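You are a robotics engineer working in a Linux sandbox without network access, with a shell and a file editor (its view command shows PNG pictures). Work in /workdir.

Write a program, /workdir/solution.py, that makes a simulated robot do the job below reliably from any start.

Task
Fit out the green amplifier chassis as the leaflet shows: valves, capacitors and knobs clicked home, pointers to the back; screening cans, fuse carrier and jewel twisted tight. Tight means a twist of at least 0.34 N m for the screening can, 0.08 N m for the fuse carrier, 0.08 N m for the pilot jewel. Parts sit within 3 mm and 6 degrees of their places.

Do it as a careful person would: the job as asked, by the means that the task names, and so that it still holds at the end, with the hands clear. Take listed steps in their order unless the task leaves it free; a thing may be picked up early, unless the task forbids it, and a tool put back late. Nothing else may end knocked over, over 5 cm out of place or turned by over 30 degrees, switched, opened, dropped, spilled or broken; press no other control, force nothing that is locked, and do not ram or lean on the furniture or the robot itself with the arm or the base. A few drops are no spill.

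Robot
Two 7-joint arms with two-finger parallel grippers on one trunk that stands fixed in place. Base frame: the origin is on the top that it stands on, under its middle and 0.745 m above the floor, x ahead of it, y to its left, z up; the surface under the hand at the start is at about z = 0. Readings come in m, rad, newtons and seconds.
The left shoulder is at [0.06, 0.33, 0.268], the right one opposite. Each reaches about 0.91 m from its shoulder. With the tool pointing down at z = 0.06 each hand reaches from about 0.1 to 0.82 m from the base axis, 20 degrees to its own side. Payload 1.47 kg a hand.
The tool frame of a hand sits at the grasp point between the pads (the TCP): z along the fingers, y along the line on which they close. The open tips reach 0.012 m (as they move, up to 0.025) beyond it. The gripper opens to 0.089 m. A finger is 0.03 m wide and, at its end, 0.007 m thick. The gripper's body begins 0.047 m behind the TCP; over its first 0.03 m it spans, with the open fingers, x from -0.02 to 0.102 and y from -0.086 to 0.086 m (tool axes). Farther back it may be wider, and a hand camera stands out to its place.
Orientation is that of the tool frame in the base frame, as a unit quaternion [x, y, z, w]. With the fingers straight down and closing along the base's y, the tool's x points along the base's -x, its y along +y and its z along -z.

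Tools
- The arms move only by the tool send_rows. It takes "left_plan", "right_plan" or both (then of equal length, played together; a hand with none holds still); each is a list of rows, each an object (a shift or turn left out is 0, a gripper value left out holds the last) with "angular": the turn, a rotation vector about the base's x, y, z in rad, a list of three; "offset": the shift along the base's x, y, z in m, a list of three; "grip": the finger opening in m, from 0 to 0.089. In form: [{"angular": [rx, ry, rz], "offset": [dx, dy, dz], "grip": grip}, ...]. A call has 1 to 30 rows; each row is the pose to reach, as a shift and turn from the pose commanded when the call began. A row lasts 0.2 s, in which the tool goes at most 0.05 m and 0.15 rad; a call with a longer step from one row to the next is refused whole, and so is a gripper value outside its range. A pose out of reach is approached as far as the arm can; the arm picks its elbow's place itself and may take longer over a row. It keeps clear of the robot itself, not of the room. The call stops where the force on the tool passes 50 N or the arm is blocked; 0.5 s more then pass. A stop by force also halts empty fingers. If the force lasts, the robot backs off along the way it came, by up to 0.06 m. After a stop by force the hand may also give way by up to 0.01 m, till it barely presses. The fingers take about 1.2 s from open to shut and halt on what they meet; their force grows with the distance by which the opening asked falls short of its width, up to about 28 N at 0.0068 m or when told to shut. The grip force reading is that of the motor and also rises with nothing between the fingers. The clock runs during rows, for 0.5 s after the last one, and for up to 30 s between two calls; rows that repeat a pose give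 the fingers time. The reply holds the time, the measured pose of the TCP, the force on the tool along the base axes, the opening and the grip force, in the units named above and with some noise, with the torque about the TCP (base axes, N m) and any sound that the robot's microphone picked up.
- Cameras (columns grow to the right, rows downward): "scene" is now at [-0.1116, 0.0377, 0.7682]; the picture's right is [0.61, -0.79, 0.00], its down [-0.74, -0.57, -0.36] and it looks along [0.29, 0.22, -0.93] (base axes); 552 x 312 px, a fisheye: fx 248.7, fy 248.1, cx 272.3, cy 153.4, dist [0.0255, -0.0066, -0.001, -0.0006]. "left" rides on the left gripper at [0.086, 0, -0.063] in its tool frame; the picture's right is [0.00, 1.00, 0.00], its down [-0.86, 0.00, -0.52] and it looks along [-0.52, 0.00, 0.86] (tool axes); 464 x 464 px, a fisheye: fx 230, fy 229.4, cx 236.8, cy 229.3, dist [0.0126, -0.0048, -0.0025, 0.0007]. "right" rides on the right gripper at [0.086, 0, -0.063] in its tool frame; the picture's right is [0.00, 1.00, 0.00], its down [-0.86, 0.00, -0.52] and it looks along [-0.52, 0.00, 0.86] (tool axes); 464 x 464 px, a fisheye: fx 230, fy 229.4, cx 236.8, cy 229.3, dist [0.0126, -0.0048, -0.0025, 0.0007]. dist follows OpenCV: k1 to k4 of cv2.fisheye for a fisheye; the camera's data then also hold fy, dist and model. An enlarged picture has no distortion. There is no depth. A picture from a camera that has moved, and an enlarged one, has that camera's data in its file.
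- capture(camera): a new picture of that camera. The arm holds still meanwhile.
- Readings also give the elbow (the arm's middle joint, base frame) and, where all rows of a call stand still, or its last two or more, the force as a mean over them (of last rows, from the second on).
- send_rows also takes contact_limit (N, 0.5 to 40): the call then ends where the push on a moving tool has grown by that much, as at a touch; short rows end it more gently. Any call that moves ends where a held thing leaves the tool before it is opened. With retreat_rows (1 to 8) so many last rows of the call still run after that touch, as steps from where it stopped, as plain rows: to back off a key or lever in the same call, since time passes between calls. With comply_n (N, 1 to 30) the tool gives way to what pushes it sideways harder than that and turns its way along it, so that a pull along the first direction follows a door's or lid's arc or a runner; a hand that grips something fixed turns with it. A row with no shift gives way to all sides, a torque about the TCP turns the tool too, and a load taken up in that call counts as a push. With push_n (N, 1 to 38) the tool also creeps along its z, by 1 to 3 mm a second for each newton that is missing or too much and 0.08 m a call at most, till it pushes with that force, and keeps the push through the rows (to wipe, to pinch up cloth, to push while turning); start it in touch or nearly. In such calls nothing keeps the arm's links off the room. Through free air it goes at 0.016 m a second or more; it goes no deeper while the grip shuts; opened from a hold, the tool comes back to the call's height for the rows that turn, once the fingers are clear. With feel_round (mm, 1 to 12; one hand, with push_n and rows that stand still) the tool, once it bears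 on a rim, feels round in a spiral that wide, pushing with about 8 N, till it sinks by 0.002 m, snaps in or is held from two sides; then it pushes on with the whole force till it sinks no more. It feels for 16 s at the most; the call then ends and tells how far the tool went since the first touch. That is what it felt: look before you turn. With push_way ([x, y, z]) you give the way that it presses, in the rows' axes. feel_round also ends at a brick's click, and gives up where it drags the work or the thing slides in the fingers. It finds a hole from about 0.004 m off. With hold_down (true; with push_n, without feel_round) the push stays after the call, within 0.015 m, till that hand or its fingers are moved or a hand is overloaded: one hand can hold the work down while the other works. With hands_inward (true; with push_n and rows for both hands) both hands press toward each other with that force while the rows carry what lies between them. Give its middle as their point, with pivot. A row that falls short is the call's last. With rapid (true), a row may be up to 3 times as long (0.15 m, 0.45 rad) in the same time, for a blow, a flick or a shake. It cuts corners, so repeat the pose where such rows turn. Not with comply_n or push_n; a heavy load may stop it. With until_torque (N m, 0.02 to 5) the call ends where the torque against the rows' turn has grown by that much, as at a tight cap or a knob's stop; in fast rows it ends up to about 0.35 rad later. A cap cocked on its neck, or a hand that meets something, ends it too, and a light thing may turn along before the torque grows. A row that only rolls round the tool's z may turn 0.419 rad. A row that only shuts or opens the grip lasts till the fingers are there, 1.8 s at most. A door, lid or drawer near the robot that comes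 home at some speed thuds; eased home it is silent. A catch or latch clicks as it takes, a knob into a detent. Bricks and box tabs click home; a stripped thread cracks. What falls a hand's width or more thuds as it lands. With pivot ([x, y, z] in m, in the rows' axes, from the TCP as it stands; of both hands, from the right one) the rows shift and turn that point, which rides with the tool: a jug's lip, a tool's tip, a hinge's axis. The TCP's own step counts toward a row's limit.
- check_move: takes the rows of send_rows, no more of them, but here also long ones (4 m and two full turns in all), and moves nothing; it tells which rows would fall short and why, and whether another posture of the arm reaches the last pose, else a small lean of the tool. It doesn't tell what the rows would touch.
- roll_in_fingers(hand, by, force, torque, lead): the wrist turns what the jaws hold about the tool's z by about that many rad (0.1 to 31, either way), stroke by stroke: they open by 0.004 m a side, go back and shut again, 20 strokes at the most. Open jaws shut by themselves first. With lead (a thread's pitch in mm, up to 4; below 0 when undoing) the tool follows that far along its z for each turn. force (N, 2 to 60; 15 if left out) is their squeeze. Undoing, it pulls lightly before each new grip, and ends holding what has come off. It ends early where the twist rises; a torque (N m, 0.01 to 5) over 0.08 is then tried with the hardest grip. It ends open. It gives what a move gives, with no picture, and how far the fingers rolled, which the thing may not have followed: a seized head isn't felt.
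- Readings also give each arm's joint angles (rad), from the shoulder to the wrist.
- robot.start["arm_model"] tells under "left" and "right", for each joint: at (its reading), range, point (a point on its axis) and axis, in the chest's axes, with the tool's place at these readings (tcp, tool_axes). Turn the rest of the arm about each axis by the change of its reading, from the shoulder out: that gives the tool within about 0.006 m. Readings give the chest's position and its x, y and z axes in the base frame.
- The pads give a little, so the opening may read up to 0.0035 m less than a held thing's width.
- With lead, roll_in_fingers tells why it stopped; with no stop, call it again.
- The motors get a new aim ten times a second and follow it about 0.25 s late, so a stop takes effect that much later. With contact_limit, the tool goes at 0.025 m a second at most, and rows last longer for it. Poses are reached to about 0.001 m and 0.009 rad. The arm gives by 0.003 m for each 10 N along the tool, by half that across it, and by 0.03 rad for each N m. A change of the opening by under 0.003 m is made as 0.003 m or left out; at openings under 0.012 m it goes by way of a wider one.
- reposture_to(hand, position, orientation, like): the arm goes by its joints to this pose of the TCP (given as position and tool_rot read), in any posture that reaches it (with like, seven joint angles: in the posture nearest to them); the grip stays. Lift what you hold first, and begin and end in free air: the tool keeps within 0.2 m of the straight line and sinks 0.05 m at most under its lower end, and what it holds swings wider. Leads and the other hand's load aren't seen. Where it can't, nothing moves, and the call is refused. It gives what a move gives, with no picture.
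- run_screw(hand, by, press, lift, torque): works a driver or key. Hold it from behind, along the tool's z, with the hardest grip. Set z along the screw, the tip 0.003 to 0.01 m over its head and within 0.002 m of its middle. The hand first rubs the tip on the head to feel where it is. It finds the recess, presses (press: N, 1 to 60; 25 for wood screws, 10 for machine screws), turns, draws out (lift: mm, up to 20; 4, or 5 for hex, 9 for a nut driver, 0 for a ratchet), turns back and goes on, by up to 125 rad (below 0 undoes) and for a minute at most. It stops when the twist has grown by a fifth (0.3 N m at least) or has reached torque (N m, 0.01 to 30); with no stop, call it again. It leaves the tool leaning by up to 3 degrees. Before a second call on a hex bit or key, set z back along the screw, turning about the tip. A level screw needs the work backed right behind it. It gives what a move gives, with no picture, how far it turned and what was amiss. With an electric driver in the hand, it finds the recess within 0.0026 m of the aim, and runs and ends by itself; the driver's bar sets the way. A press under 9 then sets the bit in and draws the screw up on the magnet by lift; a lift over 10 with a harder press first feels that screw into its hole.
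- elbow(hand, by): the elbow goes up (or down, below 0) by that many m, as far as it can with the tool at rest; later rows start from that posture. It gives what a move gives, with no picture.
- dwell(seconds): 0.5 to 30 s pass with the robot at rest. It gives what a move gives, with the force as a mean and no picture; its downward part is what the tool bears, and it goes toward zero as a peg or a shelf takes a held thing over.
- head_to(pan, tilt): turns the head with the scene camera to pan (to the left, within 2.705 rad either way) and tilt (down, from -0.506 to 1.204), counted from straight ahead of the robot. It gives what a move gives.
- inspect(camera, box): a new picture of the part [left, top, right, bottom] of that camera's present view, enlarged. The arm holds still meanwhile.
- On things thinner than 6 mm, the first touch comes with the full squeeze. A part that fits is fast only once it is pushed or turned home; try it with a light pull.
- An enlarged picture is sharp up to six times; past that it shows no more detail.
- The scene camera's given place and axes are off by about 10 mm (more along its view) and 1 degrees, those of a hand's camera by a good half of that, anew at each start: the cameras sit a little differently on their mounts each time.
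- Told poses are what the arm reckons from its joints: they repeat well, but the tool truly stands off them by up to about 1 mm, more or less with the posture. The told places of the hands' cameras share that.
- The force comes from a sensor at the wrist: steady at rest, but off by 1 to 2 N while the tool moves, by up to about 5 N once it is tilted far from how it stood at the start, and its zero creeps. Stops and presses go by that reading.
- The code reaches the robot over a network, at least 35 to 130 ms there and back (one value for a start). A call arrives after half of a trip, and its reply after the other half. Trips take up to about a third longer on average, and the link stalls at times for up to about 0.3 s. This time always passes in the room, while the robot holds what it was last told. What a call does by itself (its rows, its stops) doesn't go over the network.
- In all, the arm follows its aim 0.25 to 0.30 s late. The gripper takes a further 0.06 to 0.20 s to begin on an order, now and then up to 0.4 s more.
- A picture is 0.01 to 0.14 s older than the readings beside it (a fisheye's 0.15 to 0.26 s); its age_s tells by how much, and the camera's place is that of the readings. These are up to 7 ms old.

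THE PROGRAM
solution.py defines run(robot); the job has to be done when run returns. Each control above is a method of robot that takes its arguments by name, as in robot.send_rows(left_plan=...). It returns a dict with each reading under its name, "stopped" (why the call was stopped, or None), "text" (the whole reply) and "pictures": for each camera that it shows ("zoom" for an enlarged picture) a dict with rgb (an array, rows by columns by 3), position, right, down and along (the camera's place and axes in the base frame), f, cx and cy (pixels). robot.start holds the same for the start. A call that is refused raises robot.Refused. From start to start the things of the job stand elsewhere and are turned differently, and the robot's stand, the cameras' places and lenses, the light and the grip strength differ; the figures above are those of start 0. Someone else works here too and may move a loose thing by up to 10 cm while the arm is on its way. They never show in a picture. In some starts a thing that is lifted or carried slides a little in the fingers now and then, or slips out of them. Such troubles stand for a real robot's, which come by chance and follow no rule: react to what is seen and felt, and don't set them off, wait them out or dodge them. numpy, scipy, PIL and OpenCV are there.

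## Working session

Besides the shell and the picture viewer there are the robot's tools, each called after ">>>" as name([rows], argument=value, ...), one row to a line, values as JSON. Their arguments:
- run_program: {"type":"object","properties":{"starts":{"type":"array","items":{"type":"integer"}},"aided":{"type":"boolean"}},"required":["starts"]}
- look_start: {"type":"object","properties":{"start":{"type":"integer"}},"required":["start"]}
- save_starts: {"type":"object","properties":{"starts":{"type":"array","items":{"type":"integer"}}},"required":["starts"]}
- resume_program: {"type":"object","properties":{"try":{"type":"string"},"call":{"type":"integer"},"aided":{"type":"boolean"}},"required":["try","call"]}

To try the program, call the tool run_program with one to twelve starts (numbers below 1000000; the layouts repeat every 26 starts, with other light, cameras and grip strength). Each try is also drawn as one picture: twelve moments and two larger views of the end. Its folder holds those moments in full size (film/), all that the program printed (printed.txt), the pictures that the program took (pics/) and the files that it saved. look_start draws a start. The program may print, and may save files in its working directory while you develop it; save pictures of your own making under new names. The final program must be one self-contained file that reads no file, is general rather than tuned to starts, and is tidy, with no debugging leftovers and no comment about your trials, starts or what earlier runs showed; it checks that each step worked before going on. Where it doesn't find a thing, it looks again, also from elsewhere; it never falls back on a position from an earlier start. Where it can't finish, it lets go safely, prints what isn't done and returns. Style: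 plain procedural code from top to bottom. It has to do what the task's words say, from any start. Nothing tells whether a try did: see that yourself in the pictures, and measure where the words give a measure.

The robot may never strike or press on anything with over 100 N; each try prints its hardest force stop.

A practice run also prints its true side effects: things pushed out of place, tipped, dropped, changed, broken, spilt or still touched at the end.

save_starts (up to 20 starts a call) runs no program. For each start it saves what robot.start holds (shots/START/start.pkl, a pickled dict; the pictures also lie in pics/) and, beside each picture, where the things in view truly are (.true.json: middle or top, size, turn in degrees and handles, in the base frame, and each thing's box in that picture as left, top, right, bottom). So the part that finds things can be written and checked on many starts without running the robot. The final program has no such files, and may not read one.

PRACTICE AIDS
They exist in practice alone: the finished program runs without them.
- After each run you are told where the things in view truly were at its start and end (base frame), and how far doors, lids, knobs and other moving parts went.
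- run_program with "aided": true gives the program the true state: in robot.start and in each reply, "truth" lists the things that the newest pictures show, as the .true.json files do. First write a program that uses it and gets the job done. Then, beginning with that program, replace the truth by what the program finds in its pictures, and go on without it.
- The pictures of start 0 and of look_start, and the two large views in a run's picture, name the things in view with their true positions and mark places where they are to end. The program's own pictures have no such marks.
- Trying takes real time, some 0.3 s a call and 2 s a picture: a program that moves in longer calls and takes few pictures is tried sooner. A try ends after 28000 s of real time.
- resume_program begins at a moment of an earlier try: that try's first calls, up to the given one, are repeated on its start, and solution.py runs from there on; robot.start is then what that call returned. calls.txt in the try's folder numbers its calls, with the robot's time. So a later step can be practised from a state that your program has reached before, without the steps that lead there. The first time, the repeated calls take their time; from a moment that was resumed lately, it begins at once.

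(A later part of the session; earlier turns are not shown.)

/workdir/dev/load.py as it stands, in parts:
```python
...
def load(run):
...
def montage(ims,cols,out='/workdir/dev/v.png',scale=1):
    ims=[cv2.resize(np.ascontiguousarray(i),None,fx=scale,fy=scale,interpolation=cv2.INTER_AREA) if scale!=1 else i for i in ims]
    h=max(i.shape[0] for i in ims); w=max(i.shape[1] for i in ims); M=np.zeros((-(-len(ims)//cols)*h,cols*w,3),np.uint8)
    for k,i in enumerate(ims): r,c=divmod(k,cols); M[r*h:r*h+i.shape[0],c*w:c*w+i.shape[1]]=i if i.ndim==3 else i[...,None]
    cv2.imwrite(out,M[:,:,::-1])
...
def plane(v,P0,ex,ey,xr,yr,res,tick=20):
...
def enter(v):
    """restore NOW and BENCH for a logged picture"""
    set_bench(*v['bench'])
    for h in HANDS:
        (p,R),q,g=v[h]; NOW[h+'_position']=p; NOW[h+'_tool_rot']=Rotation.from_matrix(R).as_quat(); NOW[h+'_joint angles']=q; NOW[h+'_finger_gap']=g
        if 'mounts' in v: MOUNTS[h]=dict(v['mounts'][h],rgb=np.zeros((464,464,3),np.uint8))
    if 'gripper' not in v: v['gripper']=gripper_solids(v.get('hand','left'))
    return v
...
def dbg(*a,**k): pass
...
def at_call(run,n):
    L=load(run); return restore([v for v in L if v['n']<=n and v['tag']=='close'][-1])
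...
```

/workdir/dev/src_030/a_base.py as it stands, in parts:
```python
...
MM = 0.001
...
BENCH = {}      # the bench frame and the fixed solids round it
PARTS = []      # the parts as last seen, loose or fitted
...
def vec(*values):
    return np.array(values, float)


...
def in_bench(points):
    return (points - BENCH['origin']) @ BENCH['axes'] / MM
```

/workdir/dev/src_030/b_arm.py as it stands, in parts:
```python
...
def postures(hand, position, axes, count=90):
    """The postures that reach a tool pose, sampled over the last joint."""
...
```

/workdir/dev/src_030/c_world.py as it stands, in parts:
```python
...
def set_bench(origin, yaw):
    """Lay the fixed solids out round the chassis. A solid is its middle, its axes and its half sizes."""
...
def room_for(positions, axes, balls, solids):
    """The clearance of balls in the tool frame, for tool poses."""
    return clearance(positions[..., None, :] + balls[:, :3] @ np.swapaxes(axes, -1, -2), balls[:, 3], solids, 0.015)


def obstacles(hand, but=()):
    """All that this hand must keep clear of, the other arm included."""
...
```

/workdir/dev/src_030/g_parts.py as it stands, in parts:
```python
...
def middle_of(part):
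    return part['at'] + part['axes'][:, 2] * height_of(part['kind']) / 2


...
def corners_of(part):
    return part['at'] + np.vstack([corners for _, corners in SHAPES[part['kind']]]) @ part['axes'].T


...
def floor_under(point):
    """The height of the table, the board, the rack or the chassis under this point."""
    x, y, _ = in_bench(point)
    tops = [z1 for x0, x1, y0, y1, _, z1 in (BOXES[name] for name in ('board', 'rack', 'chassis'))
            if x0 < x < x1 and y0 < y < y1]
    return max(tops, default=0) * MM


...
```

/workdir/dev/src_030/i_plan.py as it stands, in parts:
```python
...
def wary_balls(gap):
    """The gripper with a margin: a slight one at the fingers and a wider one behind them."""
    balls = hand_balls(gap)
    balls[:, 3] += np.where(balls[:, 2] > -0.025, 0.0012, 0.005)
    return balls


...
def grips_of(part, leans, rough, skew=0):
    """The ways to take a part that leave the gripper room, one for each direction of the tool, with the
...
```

View /workdir/dev/v.png

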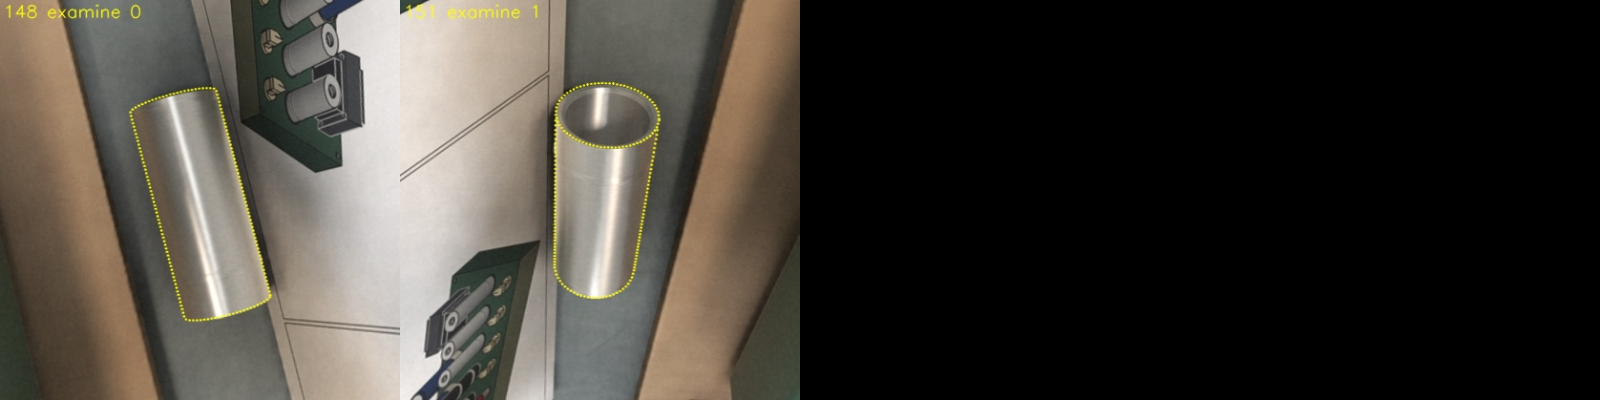

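```bash
cd /workdir; cat > dev/t46.py <<'E'
exec(open('/workdir/dev/load.py').read())
v=at_call('030_start49',218); hand='left'
part=[p for p in PARTS if in_bench(middle_of(p))[1]>85 and abs(in_bench(middle_of(p))[0])<200][0]
solids=obstacles(hand,[part]); at0=part['at'].copy()
for dy in (0,-3,-6,-10,-14):
    row=[]
    for dx in (-220,-180,-140,-100,-60,-30,0,10,20,30,50,70,90,120,160,200,260):
        part['at']=at0+BENCH['axes']@vec(dx,dy,0)*MM; best={0:-9,1:-9}
        for g in grips_of(part,np.radians(np.arange(-172.5,181,7.5)),2):
            e=int(g['width']>0.05)
            r=room_for(g['positions'],g['axes'],wary_balls(g['width']),solids); k=r>best[e]*MM
            if k.any():
                r=np.minimum(r[k],room_for(g['positions'][k],g['axes'],wary_balls(g['width']+0.006),solids)); 
                if r.max()/MM>best[e] and len(postures(hand,g['positions'][k][r.argmax()],g['axes'])): best[e]=r.max()/MM
        row.append('%d:%.0f/%.0f'%(dx,best[0],best[1]))
    print(dy,' '.join(row),flush=True)
E
time OMP_NUM_THREADS=1 python3 dev/t46.py; cat dev/src/d_motion.py
```

```text
0 -220:7/10 -180:7/2 -140:1/2 -100:-1/-5 -60:-2/-5 -30:-2/-5 0:-2/-5 10:-2/-2 20:-2/2 30:-2/2 50:-2/2 70:-2/2 90:-2/2 120:-2/-5 160:-1/-5 200:-0/-5 260:7/7
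-3 -220:5/10 -180:5/4 -140:1/4 -100:0/-5 -60:-1/-5 -30:-2/-5 0:-2/-5 10:-2/-2 20:-2/3 30:-1/3 50:-1/4 70:-2/3 90:-1/3 120:-2/-5 160:-1/-5 200:1/-5 260:5/8
-6 -220:4/10 -180:4/7 -140:0/7 -100:-0/-5 -60:-1/-5 -30:-1/-5 0:-1/-5 10:-1/-2 20:-1/3 30:-1/3 50:-1/4 70:-1/3 90:-1/3 120:-1/-5 160:-1/-5 200:-0/-5 260:5/8
-10 -220:4/11 -180:3/5 -140:-0/3 -100:-0/-5 -60:-1/-5 -30:-0/-5 0:-0/-5 10:-0/-2 20:-0/3 30:-0/3 50:-0/3 70:-0/3 90:-0/3 120:-0/-5 160:-0/-5 200:-0/-5 260:5/9
-14 -220:4/9 -180:4/5 -140:1/3 -100:-0/-5 -60:-1/-5 -30:-0/-5 0:-0/-5 10:-0/-2 20:-0/2 30:-0/2 50:-0/2 70:-0/2 90:-0/2 120:-0/-5 160:-0/-5 200:0/-5 260:5/9
# ---------------------------------------------------------------- motion

PARKED = {'left': vec(-1.5, -0.2, 0, 1.9, 0, 1.4, 1.5), 'right': vec(0.2, -0.95, 0, 1.95, 0, 2.14, -1.9)}


def call(name, **arguments):
    reply = getattr(NOW['robot'], name)(**arguments)
    NOW.update(reply)
    if 'passed its limit' in (reply.get('stopped') or ''):
        BENCH['doubted'] = True
    return reply


def joints_of(hand):
    return np.array(NOW[hand + '_joint angles'], float)


def pose_of(hand):
    return np.array(NOW[hand + '_position'], float), Rotation.from_quat(NOW[hand + '_tool_rot']).as_matrix()


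def gap_of(hand):
    return NOW[hand + '_finger_gap']


def send(hand, rows, **options):
    return call('send_rows', **{hand + '_plan': rows}, **options)


def set_grip(hand, gap):
    return send(hand, [{'grip': float(gap)}])


def slide(hand, position, axes=None, step=0.035, **options):
    """Move the tool along a straight line. True if it got there."""
    while True:
        here, now = pose_of(hand)
        shift, spin = position - here, np.zeros(3) if axes is None else turn_between(now, axes)
        count = max(1, int(np.ceil(max(np.linalg.norm(shift) / step, np.linalg.norm(spin) / 0.13))))
        rows = [{'offset': (shift * k / count).tolist(), 'angular': (spin * k / count).tolist()}
                for k in range(1, min(count, 30) + 1)]
        stopped = send(hand, rows, **options)['stopped']
        if stopped or count <= 30 or np.linalg.norm(pose_of(hand)[0] - here) < 0.01:
            return apart(pose_of(hand), (position, now if axes is None else axes)) < 0.003


def apart(one, other):
    """How far two tool poses are from each other, a radian counting as 5 cm."""
    return np.linalg.norm(one[0] - other[0]) + 0.05 * np.linalg.norm(turn_between(one[1], other[1]))


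def tool_balls(hand):
    """The gripper as it is now, with the part that it holds."""
    balls = hand_balls(gap_of(hand))
    return np.vstack([balls, part_balls(HELD[hand])]) if hand in HELD else balls


def swing_is_clear(hand, start, end, balls, solids, margins):
    """Whether the straight way in joint space is clear, and stays near the tool's straight line."""
    share = np.linspace(0, 1, int(np.abs(end - start).max() / 0.035) + 3)[:, None]
    joints = start + share * (end - start)
    way = forward(hand, joints)[0]
    if np.linalg.norm(way - way[0] - share * (way[-1] - way[0]), axis=1).max() > 0.15:
        return False
    if way[:, 2].min() < min(way[0, 2], way[-1, 2]) - 0.035:
        return False
    gone = [np.linalg.norm(way - way[k], axis=1) + 0.1 * np.abs(joints - joints[k]).max(1) for k in (0, -1)]
    needed = np.minimum(0.02, np.minimum(margins[0] + 0.1 * gone[0], margins[1] + 0.1 * gone[1]) - 0.003)
    return bool((arm_room(hand, joints, balls, solids) > needed).all())


def handy_postures(hand, start, goal):
    """Postures that are likely to help on the way: the last ones used, ones lifted off both ends, and
    upright ones in between."""
    found = TRAIL[-6:]
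    for joints in (start, goal):
        position, axes = forward(hand, joints)[:2]
        inward = unit(SHOULDER[hand] - position) * (1, 1, 0)
        for shift in (0.07 * UP, 0.16 * UP, 0.1 * UP + 0.08 * inward, 0.1 * UP - 0.1 * inward, -0.1 * axes[:, 2]):
            found.append(follow(hand, joints, position + shift, axes))
    for share in (0, 0.25, 0.5, 0.75, 1):
        q = start + share * (goal - start)
        found += [vec(q[0] + q[2], lean, 0, bend, 0, np.pi - lean - bend, q[6])
                  for lean, bend in ((-0.1, 2.0), (-0.4, 2.1), (0.2, 1.6))]
        found += list(q + (0, -0.2, 0, -0.2, 0, 0, 0) + 0.4 * RANDOM.standard_normal((6, 7)))
    return [q for q in found if q is not None and within_limits(q)]


def explore(hand, start, goal, balls, solids):
    """Postures that link two ends by short, clear swings, found by growing a random tree from each."""
    trees = [[(q, arm_room(hand, q[None], balls, solids)[0], [q])] for q in (start, goal)]

    def grow(tree, target):
        near, margin, way = min(tree, key=lambda node: (((node[0] - target) * JOINT_WEIGHT) ** 2).sum())
        while np.abs(target - near).max() > 1e-6:
            q = near + (target - near) * min(1, 0.3 / np.abs(target - near).max())
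            room = arm_room(hand, q[None], balls, solids)[0]
            x, y, z = in_bench(forward(hand, q)[0])
            if (room < min(0.012, margin) or y < -350 or abs(x) > 600 or z > 600
                    or not swing_is_clear(hand, near, q, balls, solids, (margin, room))):
                return near, way, False
            near, margin, way = q, room, way + [q]
            tree.append((near, margin, way))
        return near, way, True

    for k in range(600):
        one, other = trees[k % 2], trees[1 - k % 2]
        target = one[RANDOM.integers(len(one))][0] + 0.5 * RANDOM.standard_normal(7)
        tip, way, _ = grow(one, target.clip(JOINT_LOW + 0.02, JOINT_HIGH - 0.02))
        _, rest, met = grow(other, tip)
        if met:
            return way[1:] + rest[1:-1]
    return []


def shortest_way(hand, nodes, balls, solids, least):
    """The shortest chain of clear swings from the first posture to the second, by way of those of the
    others that have the least room; or None."""
    nodes = np.array(nodes)
    room = arm_room(hand, nodes, balls, solids)
    keep = np.r_[True, True, room[2:] > least]
    nodes, room = nodes[keep], room[keep]
    change = np.abs(nodes[:, None] - nodes) * JOINT_WEIGHT
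    cost, checked = change.max(-1) + 0.15 * change.sum(-1) + 0.6, set()
    for _ in range(250 if least > 0 else 2000):
        total, before = dijkstra(cost, indices=1, return_predecessors=True)
        if not np.isfinite(total[0]):
            break
        way = [0]
        while way[-1] != 1:
            way.append(before[way[-1]])
        for a, b in zip(way, way[1:]):
            if (a, b) not in checked and not swing_is_clear(hand, nodes[a], nodes[b], balls, solids, room[[a, b]]):
                cost[a, b] = cost[b, a] = 0
                break
            checked.add((a, b))
        else:
            return list(nodes[way[1:]])
    return None


def find_way(hand, start, goal, balls, solids):
    """Postures to pass through on the way to the goal, the goal being the last; None if there is no way.
    A solid that is very near at either end counts as smaller, so that the others keep their margin."""
    centres, radii = all_balls(hand, np.array([start, goal]), balls)
    rooms = [(distance(centres.reshape(-1, 3), solid) - np.tile(radii, 2)).min() for solid in solids]
    solids = [(middle, axes, half - max(0, 0.009 - room)) for (middle, axes, half), room in zip(solids, rooms)]
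    return (shortest_way(hand, [start, goal] + handy_postures(hand, start, goal), balls, solids, 0.012)
            or shortest_way(hand, [start, goal] + explore(hand, start, goal, balls, solids), balls, solids, -1))


def swing(hand, joints, pose=None, halvings=4):
    """Move by the joints. A swing that the robot refuses is made in halves, and a short one by rows."""
    position, axes = pose or forward(hand, joints)[:2]
    TRAIL.append(joints)
    try:
        return not call('reposture_to', hand=hand, position=position.tolist(), like=joints.tolist(),
                        orientation=Rotation.from_matrix(axes).as_quat().tolist())['stopped']
    except NOW['robot'].Refused:
        start = joints_of(hand)
    if halvings and np.abs(joints - start).max() > 0.2:
        return swing(hand, (start + joints) / 2, None, halvings - 1) and swing(hand, joints, pose, halvings - 1)
    return apart(pose_of(hand), (position, axes)) < 0.1 and slide(hand, position, axes, step=0.02, contact_limit=10)


def withdraw(hand):
    """If the tool stands close to something, slide it straight out to where it has more room."""
    (position, axes), balls, solids = pose_of(hand), tool_balls(hand), obstacles(hand)
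    least, options = room_for(position, axes, balls, solids), []
    for direction in (UP, unit(UP - axes[:, 2]), -axes[:, 2]) if least < 0.01 else ():
        for length in (0.015, 0.03, 0.045, 0.065):
            way = position + np.linspace(0, length, 8)[:, None] * direction
            joints = follow(hand, joints_of(hand), way[-1], axes)
            if joints is not None and room_for(way, axes, balls, solids).min() > least - 0.0015:
                options.append((min(0.013, arm_room(hand, joints[None], balls, solids)[0]) - 0.02 * length, way[-1]))
    room, goal = max(options, key=lambda option: option[0], default=(-1, None))
    if room > least:
        slide(hand, goal, axes, step=0.015)


def travel(hand, goal, pose=None):
    """Take the arm through free air to a posture, and to the exact tool pose if one is given."""
    gap = gap_of(hand)
    for effort in range(3):
        withdraw(hand)
        way = find_way(hand, joints_of(hand), goal, tool_balls(hand), obstacles(hand))
        if way is not None and all(swing(hand, q) for q in way[:-1]) and swing(hand, goal, pose):
            return True
        dbg('  travel failed', effort, 'no way' if way is None else len(way), joints_of(hand).round(2), goal.round(2))
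        if gap_of(hand) < gap - 0.005:
            break
    return False


def take_turn(hand):
    """Park the other arm, so that this one has the bench to itself."""
    other = HANDS[hand == 'left']
    if np.linalg.norm(pose_of(other)[0] - forward(other, PARKED[other])[0]) > 0.02:
        travel(other, PARKED[other])


def best_posture(hand, position, axes, balls, solids, margin, near=None):
    """The easiest clear posture for a tool pose, with its cost; (None, inf) if there is none."""
    options = postures(hand, position, axes)
    if len(options):
        cost = awkwardness(hand, options)
        if near is not None:
            cost = cost + 0.3 * (np.abs(options - near) * JOINT_WEIGHT).max(1)
        order = np.argsort(cost)
        order = np.r_[order[:4], order[4:40:3]]
        room = arm_room(hand, options[order], balls, solids)
        cost = np.where(room > margin, cost[order] - 15 * room + 60 * (0.028 - room).clip(0), np.inf)
        if cost.min() < 5:
            return options[order[cost.argmin()]], cost.min()
    return None, np.inf


real	1m24.600s
user	1m23.853s
sys	0m0.124s
```

```bash
cd /workdir; cat > dev/t47.py <<'E'
exec(open('/workdir/dev/load.py').read())
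import os
rows=[]
for run in sorted(os.listdir('/workdir/runs')):
    if run[:3] not in ('026','030','024') or not os.path.exists(f'/workdir/runs/{run}/log.pkl'): continue
    L=pickle.load(open(f'/workdir/runs/{run}/log.pkl','rb')); s=int(run.split('start')[1])
    v=L[0]; set_bench(*v['bench']); out=[]
    n0=max(int(l.split()[0]) for l in open(f'/workdir/runs/{run}/dbg.txt') if 'STOCK' in l)
    v=[v for v in L if v['n']<=n0][-1]
    for p in v['parts']:
        b=in_bench(middle_of(p)); fl={floor_under(c) for c in corners_of(p)}
        if len(fl)>1 and p['kind'] not in('knob',) and abs(p['axes'][2,2])<0.9: out.append('%s %s t%.0f h%.0f'%(p['kind'][:5],b.round().astype(int).tolist(),np.degrees(np.arccos(p['axes'][2,2])),np.degrees(np.arctan2(*(BENCH['axes'].T@p['axes'][:,2])[[1,0]]))))
    rows.append((s%26,run,'; '.join(out)))
for r in sorted(rows): print(*r)
E
python3 dev/t47.py | cut -c1-200
cat > dev/t48.py <<'E'
exec(open('/workdir/dev/load.py').read())
ims=[]
for run in ('030_start29','030_start28'):
    L=load(run)
    for v in [v for v in L if v['tag']=='tile' and v['n']<110]:
        enter(v); b=in_bench(v['point'])
        if b[1]>240 and abs(abs(b[0])-375)<10: ims.append(plane(v,(0,0,0),(1,0,0),(0,1,0),(b[0]-100,b[0]+100),(250,450),0.5))
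    for v in [v for v in L if v['tag']=='tile' and 635<v['n']<645][:1]:
        enter(v); ims.append(plane(v,(0,0,0),(1,0,0),(0,1,0),(275,475),(250,450),0.5))
    for v in [v for v in L if v['tag']=='wide'][:2]:
        enter(v); b=in_bench(v['eye']); ims.append(plane(v,(0,0,0),(1,0,0),(0,1,0),(np.sign(b[0])*350-100,np.sign(b[0])*350+100),(250,450),0.5))
montage(ims,4)
E
python3 dev/t48.py
```

```text
0 026_start26 foote [-358, 120, 28] t91 h-50; capac [-387, -47, 29] t90 h145; capac [-396, 49, 29] t90 h78; can [-48, 148, 15] t89 h-72
1 024_start1 foote [-113, -141, 28] t91 h-80; foote [-323, -145, 28] t91 h-63; capac [-408, -35, 28] t70 h11; capac [-395, 90, 29] t90 h-88
1 026_start27 capac [-407, -36, 28] t70 h11; foote [-113, -141, 28] t91 h-79; foote [-323, -145, 28] t91 h-63; capac [-395, 89, 29] t90 h-88
2 024_start2 capac [-359, 136, 27] t75 h-85; capac [-376, 54, 29] t90 h-166; can [224, 105, 27] t90 h-127; small [-330, 65, 22] t90 h-90
2 030_start28 capac [-359, 136, 26] t75 h-84; capac [-376, 54, 29] t90 h-166; can [298, 83, 27] t90 h102; can [224, 105, 27] t90 h-126
3 024_start3 foote [-188, -180, 23] t101 h-132; capac [-423, -54, 24] t78 h8; can [287, 108, 27] t90 h-24
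3 030_start29 foote [-189, -180, 23] t100 h-132; capac [-423, -54, 25] t76 h8; can [287, 108, 27] t90 h-24
4 030_start30 capac [-397, 25, 29] t90 h113; foote [-125, -167, 27] t72 h105; foote [-300, -149, 28] t91 h-57; capac [-345, 51, 29] t89 h77; can [174, 5, 27] t91 h85
5 024_start5 foote [-134, -154, 28] t91 h-29; foote [-56, -146, 28] t91 h62; capac [-393, -21, 29] t90 h-64
5 030_start31 foote [-133, -154, 28] t91 h-29; foote [-56, -146, 28] t91 h61; capac [-393, -20, 29] t90 h-64
6 026_start32 capac [-409, 28, 27] t108 h171; foote [-94, -141, 28] t91 h-28; foote [-290, -138, 28] t91 h-18; capac [-414, -38, 25] t74 h-14; can [107, -145, 26] t90 h-8; foote [-350, 131, 25] t105 h
7 024_start7 foote [-355, 44, 29] t90 h53; foote [-116, -175, 24] t76 h73; capac [-349, 135, 26] t104 h77; can [-56, 152, 19] t85 h-44
7 030_start33 foote [-354, 45, 28] t91 h53; foote [-116, -174, 24] t78 h73; capac [-348, 136, 26] t105 h77; can [-55, 153, 16] t95 h135
8 026_start34 foote [-245, -183, 22] t100 h-130
9 024_start9 foote [-149, -145, 28] t91 h-26; foote [-71, -134, 28] t91 h-114; foote [-396, 90, 30] t90 h-99; capac [-252, 140, 25] t102 h82; can [69, -154, 27] t90 h166; can [38, 146, 21] t102 h83
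10 026_start36 can [-6, 144, 21] t79 h-70
11 024_start11 foote [-294, -185, 18] t81 h75; capac [-366, 29, 29] t90 h12; foote [-396, 129, 26] t106 h86
12 026_start38 foote [-290, -175, 24] t76 h70; can [218, 110, 27] t90 h-144; can [390, -50, 27] t90 h-86; fuse [241, -160, 23] t90 h13
13 024_start13 foote [-190, -134, 28] t91 h25; foote [-369, 92, 28] t91 h-36; capac [-246, 117, 29] t90 h6; capac [-391, -16, 28] t92 h53; fuse [332, -156, 23] t90 h114
13 026_start39 foote [-190, -134, 28] t91 h25; foote [-369, 92, 29] t91 h-36; capac [-246, 117, 29] t90 h6; capac [-389, -16, 29] t90 h53; fuse [332, -156, 23] t90 h114
14 026_start40 capac [-299, 113, 29] t90 h-177; can [188, 144, 22] t101 h72; capac [-373, 18, 29] t90 h121; can [92, -144, 27] t90 h-47; can [105, 119, 27] t90 h-42
15 026_start41 foote [-133, -155, 28] t91 h160; capac [-421, 87, 25] t102 h-165; foote [-224, -145, 28] t91 h-22; can [375, 90, 27] t90 h146; can [107, 142, 22] t81 h-139
16 026_start42 foote [-322, -148, 28] t91 h-128; capac [-354, 139, 25] t77 h-109; capac [-397, -9, 29] t90 h66; can [384, -62, 27] t90 h-101
17 026_start43 capac [-394, -14, 29] t90 h89; foote [-309, -174, 25] t75 h69; can [191, -42, 27] t90 h55
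18 026_start44 capac [-386, -31, 29] t90 h54; capac [-342, 47, 29] t89 h84; can [420, 61, 22] t103 h5
19 030_start45 foote [-193, -191, 22] t81 h110
20 030_start46 foote [-325, -179, 23] t100 h-123; capac [-396, 89, 29] t90 h15; foote [-350, 143, 23] t101 h92; can [337, -133, 26] t90 h149
21 030_start47 foote [-173, -134, 28] t91 h36; capac [-385, 84, 29] t90 h-142; foote [-298, -154, 28] t91 h-32; can [151, 145, 22] t102 h79; can [161, -142, 27] t90 h-66; can [423, 78, 21] t78 h167
22 030_start48 foote [-203, -139, 28] t91 h-159; capac [-376, 100, 29] t90 h-23; foote [-125, -200, 19] t92 h-100; can [39, -166, 25] t111 h-97
23 030_start49 can [382, 67, 27] t90 h-130
24 030_start50 foote [-76, -139, 28] t91 h-20; can [391, 77, 26] t90 h58
25 030_start51 foote [-203, -140, 28] t91 h-21; capac [-400, 26, 29] t90 h174; fuse [282, -155, 23] t90 h126
```

View /workdir/dev/v.png

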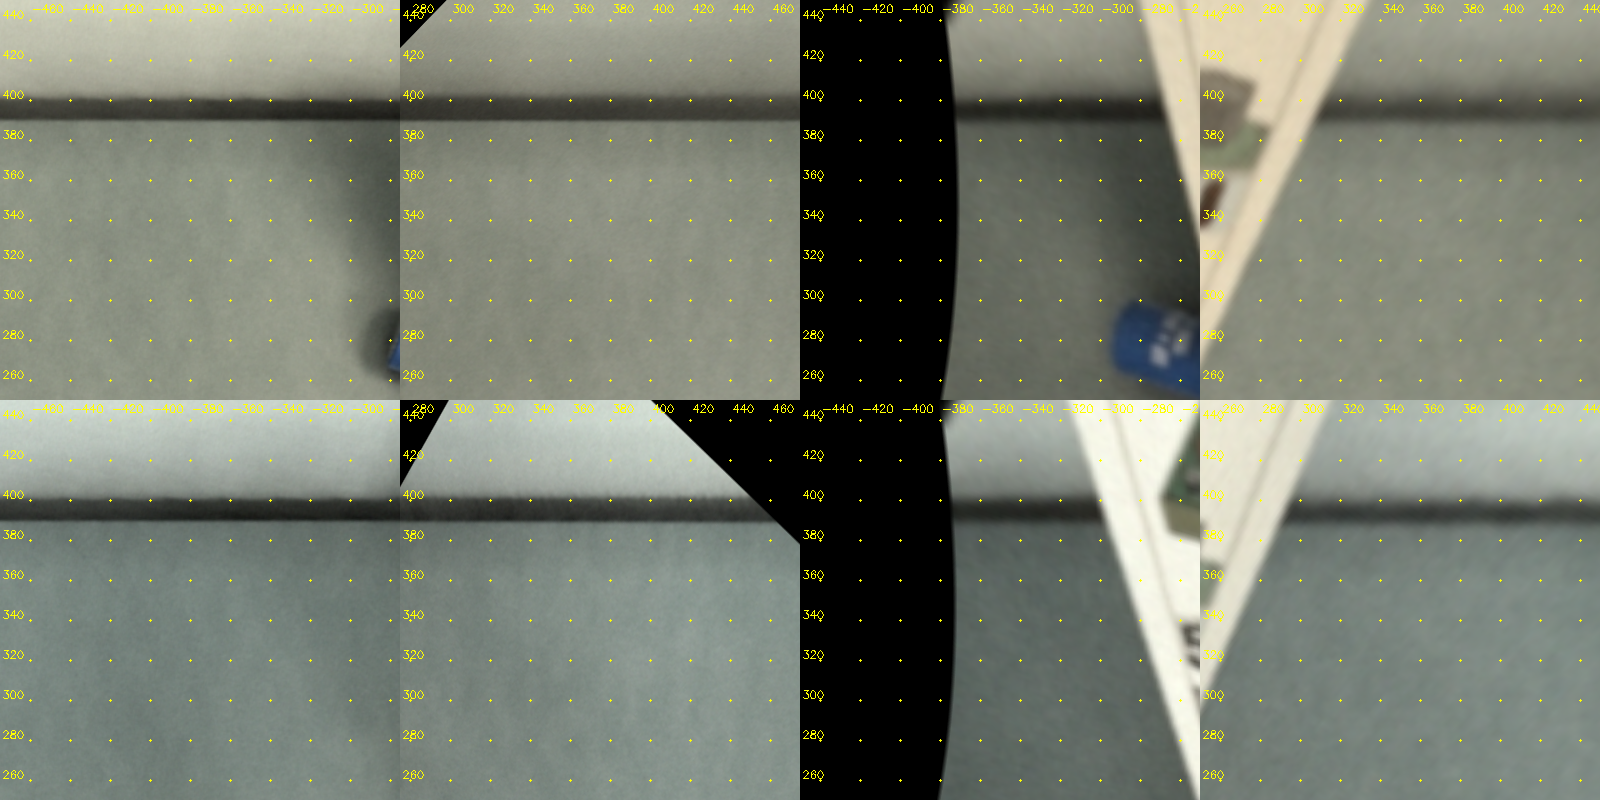

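```bash
cd /workdir; cat dev/src/e_camera.py | sed -n 50,109p; cat dev/src/a_base.py | sed -n 1,40p; cat dev/mock.py
```

```text
    view = view_from(hand, *pose_of(hand))
    return dict(reply['pictures']['zoom' if box else hand], eye=view['eye'], axes=view['axes'],
                gripper=gripper_solids(hand))


def zoom(hand, point, half):
    """An enlarged picture of what lies within about half of the point, or None if that is out of view."""
    view = view_from(hand, *pose_of(hand))
    u, v = project(view, point)
    size = np.clip(view['f'] * half / np.linalg.norm(point - view['eye']), 20, 150)
    height, width = view['rgb'].shape[:2]
    if not (10 < u < width - 10 and 10 < v < height - 10):
        return None
    u, v = np.clip(u, size, width - size), np.clip(v, size, height - size)
    return photograph(hand, [int(u - size), int(v - size), int(u + size), int(v + size)])


def go_and_settle(hand, joints, pose=None):
    if not travel(hand, joints, pose):
        return False
    call('dwell', seconds=0.5)
    return True


def in_sight(eyes, point, solids):
    """Whether no solid stands between each eye and the point."""
    share = np.linspace(0, 1, 40)[:, None]
    first = point + 0.025 * unit(eyes - point)
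    return clearance(first[:, None] + share * (eyes - first)[:, None], 0.004 + 0.008 * (1 - share[:, 0]), solids) > 0


def viewpoints(hand, point, reach, side, but, used):
    """Postures, best first, that put the camera about this far from the point, near to this side of it
    and away from the eyes that were used before."""
    sides = [UP] + [vec(np.sin(off) * np.cos(a), np.sin(off) * np.sin(a), np.cos(off))
                    for off in np.radians([16, 32, 46, 58]) for a in np.arange(16) * np.pi / 8]
    eyes = np.array([point + reach * more * s for s in sides for more in (1, 1.3, 1.7)
                     if all(s @ unit(eye - point) < 0.93 for eye in used)])
    eyes = eyes[in_sight(eyes, point, obstacles(hand, but))]
    mount, now, options = MOUNTS[hand], pose_of(hand)[1], []
    for eye in eyes:
        cost = 3 * np.arccos(min(1, unit(eye - point) @ side)) + 1.5 * np.log(np.linalg.norm(eye - point) / reach)
        for axes in frame(point - eye) @ about_z(np.arange(12) * np.pi / 6) @ about_y(0.12):
            position = eye - axes @ mount['eye']
            if np.linalg.norm(position - 0.25 * axes[:, 2] - SHOULDER[hand]) < 0.7:
                options.append((cost + 0.3 * np.linalg.norm(turn_between(now, axes)), position, axes))
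    options.sort(key=lambda option: option[0])
    balls, solids, found = tool_balls(hand), obstacles(hand), []
    for cost, position, axes in options:
        if len(found) >= 12 or (len(found) >= 5 and cost > min(f[0] for f in found)):
            break
        if clearance(position + balls[:, :3] @ axes.T, balls[:, 3], solids) > 0.025:
            joints, ease = best_posture(hand, position, axes, balls, solids, 0.015, joints_of(hand))
            if joints is not None:
                found.append((cost + ease, joints))
    return [joints for _, joints in sorted(found, key=lambda f: f[0])]


def look_at(hand, point, reach, side=UP, but=(), used=()):
    return any(go_and_settle(hand, joints) for joints in viewpoints(hand, point, reach, side, but, used)[:5])
"""Fit out the green amplifier chassis.

The program finds the chassis, calibrates the hand cameras on its sockets and surveys the bench.
Then it takes the parts in the leaflet's order: it looks at each from close by, stands it up if it
lies, brings it over its place and pushes or twists it home. All lengths are in metres unless a
table says mm. The bench frame has its origin on the table under the middle of the chassis, x along
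the row of sockets towards the small ones and y to the back.
"""
import cv2
import numpy as np
from scipy.optimize import least_squares
from scipy.sparse.csgraph import dijkstra
from scipy.spatial.transform import Rotation

MM = 0.001
UP = np.array([0.0, 0.0, 1.0])
HANDS = ('left', 'right')
NOW = {}        # the robot and its latest readings
BENCH = {}      # the bench frame and the fixed solids round it
PARTS = []      # the parts as last seen, loose or fitted
HELD = {}       # hand -> the part in it, with its pose in the tool frame
MOUNTS = {}     # hand -> where its camera sits, and the correction to that
BARRED = []     # tool poses that the arm failed to reach or to work from
TRAIL = []      # the postures that the arms have swung through
RANDOM = np.random.default_rng(1)


# ---------------------------------------------------------------- geometry

def vec(*values):
    return np.array(values, float)


def unit(v):
    return v / np.maximum(np.linalg.norm(v, axis=-1, keepdims=True), 1e-12)


def turn(vector):
    return Rotation.from_rotvec(vector).as_matrix()

"""kinematic stand-in for the robot: tests planning and travel over the layouts"""
exec(open('/workdir/dev/load.py').read()); exec(open('/workdir/dev/lay.py').read())
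v=enter(load('022_start0')[0]); M={}; OUT=[]
class Robot:
    class Refused(Exception): pass
    def reply(s,stopped=None,text=''):
        p,R=forward('left',M['q'])[:2]
        return {'left_joint angles':M['q'],'left_position':p,'left_tool_rot':Rotation.from_matrix(R).as_quat(),'left_finger_gap':M['gap'],'stopped':stopped,'text':text,'left_ft_force':[0,0,0],'left_torque':[0,0,0]}
    def dwell(s,seconds): return s.reply()
    def roll_in_fingers(s,**k): M['gap']+=0.008; return s.reply(text='twist')
    def reposture_to(s,hand,position,like,orientation):
        q=follow(hand,np.array(like),np.array(position),Rotation.from_quat(orientation).as_matrix())
        if q is None: OUT.append('ref'); raise s.Refused()
        M['q']=q; M['n']+=1; return s.reply()
    def send_rows(s,left_plan,push_n=None,until_torque=None,**k):
        p,R=forward('left',M['q'])[:2]
        if until_torque: return s.reply('torque')
        if push_n:
            h=HELD['left']; d=carried('left')['at'][2]-(SEATED[h['kind']]+TWISTED.get(h['kind'],0))*MM; left_plan=[{'offset':[0,0,-min(d,0.02)]}]
        for r in left_plan:
            if 'grip' in r: M['gap']=r['grip'] or M['width']
            else:
                q=follow('left',M['q'],p+r.get('offset',0),turn(r.get('angular',[0,0,0]))@R)
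                if q is None: OUT.append('short'); break
                M['q']=q
        return s.reply(text='heard: snap' if push_n and d<0.02 and h['kind'] not in TWISTED else '')
_pick=pick
def pick(hand,part,found): M['width']=found['width']; return _pick(hand,part,found)
_gfa=grip_from_above
def grip_from_above(hand,part,*a):
    M['width']=2*max(r for r,_,_ in HULLS[part['kind']])*MM; ok=_gfa(hand,part,*a)
    if not ok: OUT.append('NOTWIST')
    return ok
close_view=lambda *a:None
def examine(hand,part):
    if not look_at(hand,middle_of(part),0.19,UP,[part]): OUT.append('NOLOOK')
    a=part['axes']
    if part.get('moves'):
        if a[2,2]>0.5: part.update(axes=frame(UP,a[:,0]),at=vec(*part['at'][:2],floor_under(part['at'])))
        elif part['kind']=='knob' and abs(a[2,2])<0.5:
            z=unit(a[:,2]*(1,1,0)); x=np.cross(UP,z); x*=np.sign(x@a[:,0]); B=np.c_[x,np.cross(z,x),z]; sg=np.sign(B[2,1])
            B=B@turn([0.3*sg,0,0]) if RANDOM.random()<0.5 else B@turn([0.17*sg,0,0])@about_z(-0.33*sg)
            n=placed('knob',middle_of(part),B); n['at']=n['at']+UP*(floor_under(n['at'])-corners_of(n)[:,2].min()); part.update(n); assert B[2,2]<0
    part.update(examined=True,sure=True,real=True); part.setdefault('brown',False); return True
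survey=lambda *a:[]
def dbg(*a):
    t=' '.join(map(str,a)).strip()
    if t.startswith('fit plan'): OUT.append('F%s'%t.split()[-1])
    elif t.startswith('rest plan'): OUT.append('r')
    elif t.startswith(('travel','pick failed','NO PLAN','INSERT','FAILED')): 
        OUT.append('<t%s>'%t.split()[2] if t.startswith('travel') else '<'+' '.join(t.split())[:12]+'>')
        if len(OUT)>150: raise TimeoutError
def dbg_step(kind,place): OUT.append('|'+kind[:2])
WAYS=[]
_fw=find_way
def find_way(hand,start,goal,balls,solids):
    w=_fw(hand,start,goal,balls,solids)
    if w is None and not(WAYS and np.allclose(WAYS[-1][0],start)): WAYS.append((start,goal,balls,solids))
    return w
def scatter(rng):
    """the other worker: shift parts by up to 10 cm onto level ground"""
    for p in PARTS:
        if p['kind']=='small valve' or p['axes'][2,2]>0.9 and p['kind']=='footed valve' or rng.random()>0.35: continue
        for _ in range(30):
            a=rng.uniform(0,6.3); m=middle_of(p)+rng.uniform(0.03,0.1)*vec(np.cos(a),np.sin(a),0)
            ax=p['axes'] if p['kind']=='knob' or abs(p['axes'][2,2])>0.9 else frame(p['axes'][:,2]*(1,1,0))
            n=placed(p['kind'],m,about_z(rng.uniform(-0.5,0.5))@ax); F={floor_under(c) for c in corners_of(n)}
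            if len(F)>1 or max(F)>0.02: continue
            n['at']=n['at']+UP*(max(F)-corners_of(n)[:,2].min()); b=part_balls(n)
            if min(distance(b[:,:3],s).min() for s in obstacles('left',[p,'board','label']))>0.008: p.update(n); break
def play(s,flip,seed=None):
    PARTS[:]=layout(s,flip); HELD.clear(); OUT.clear(); t0=time.time(); hand='left'
    M.update(q=vec(-0.9,-0.5,0.5,2.08,0.28,1.55,2.7),gap=0.088,n=0); NOW['robot']=Robot(); NOW.update(NOW['robot'].reply()); NOW['right_joint angles']=PARKED['right']
    if seed is not None: scatter(np.random.default_rng(seed))
    for p in PARTS: p.update(examined=True,sure=True,real=True); p.setdefault('brown',False)
    clear_the_back(hand)
    for kind in ORDER:
        for place in PLACES[kind]:
            dbg_step(kind,place)
            if [p for p in loose(kind) if p['brown']==(place==BROWN_SOCKET)] and not fit(hand,kind,place): OUT.append('!!FAILED %s'%[(in_bench(middle_of(p)).round(),p['axes'][:,2].round(1)) for p in loose(kind)])
    print(s,flip,seed,'%.0fs'%(time.time()-t0),M['n'],''.join(OUT),flush=True)
if __name__=='__main__':
    for a in sys.argv[1:]:
        try: play(*map(int,a.split(',')))
        except TimeoutError: print(a,'STUCK',''.join(OUT)[:300],flush=True)
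        pickle.dump(WAYS,open('/workdir/dev/ways_%s.pkl'%sys.argv[1],'wb'))
```

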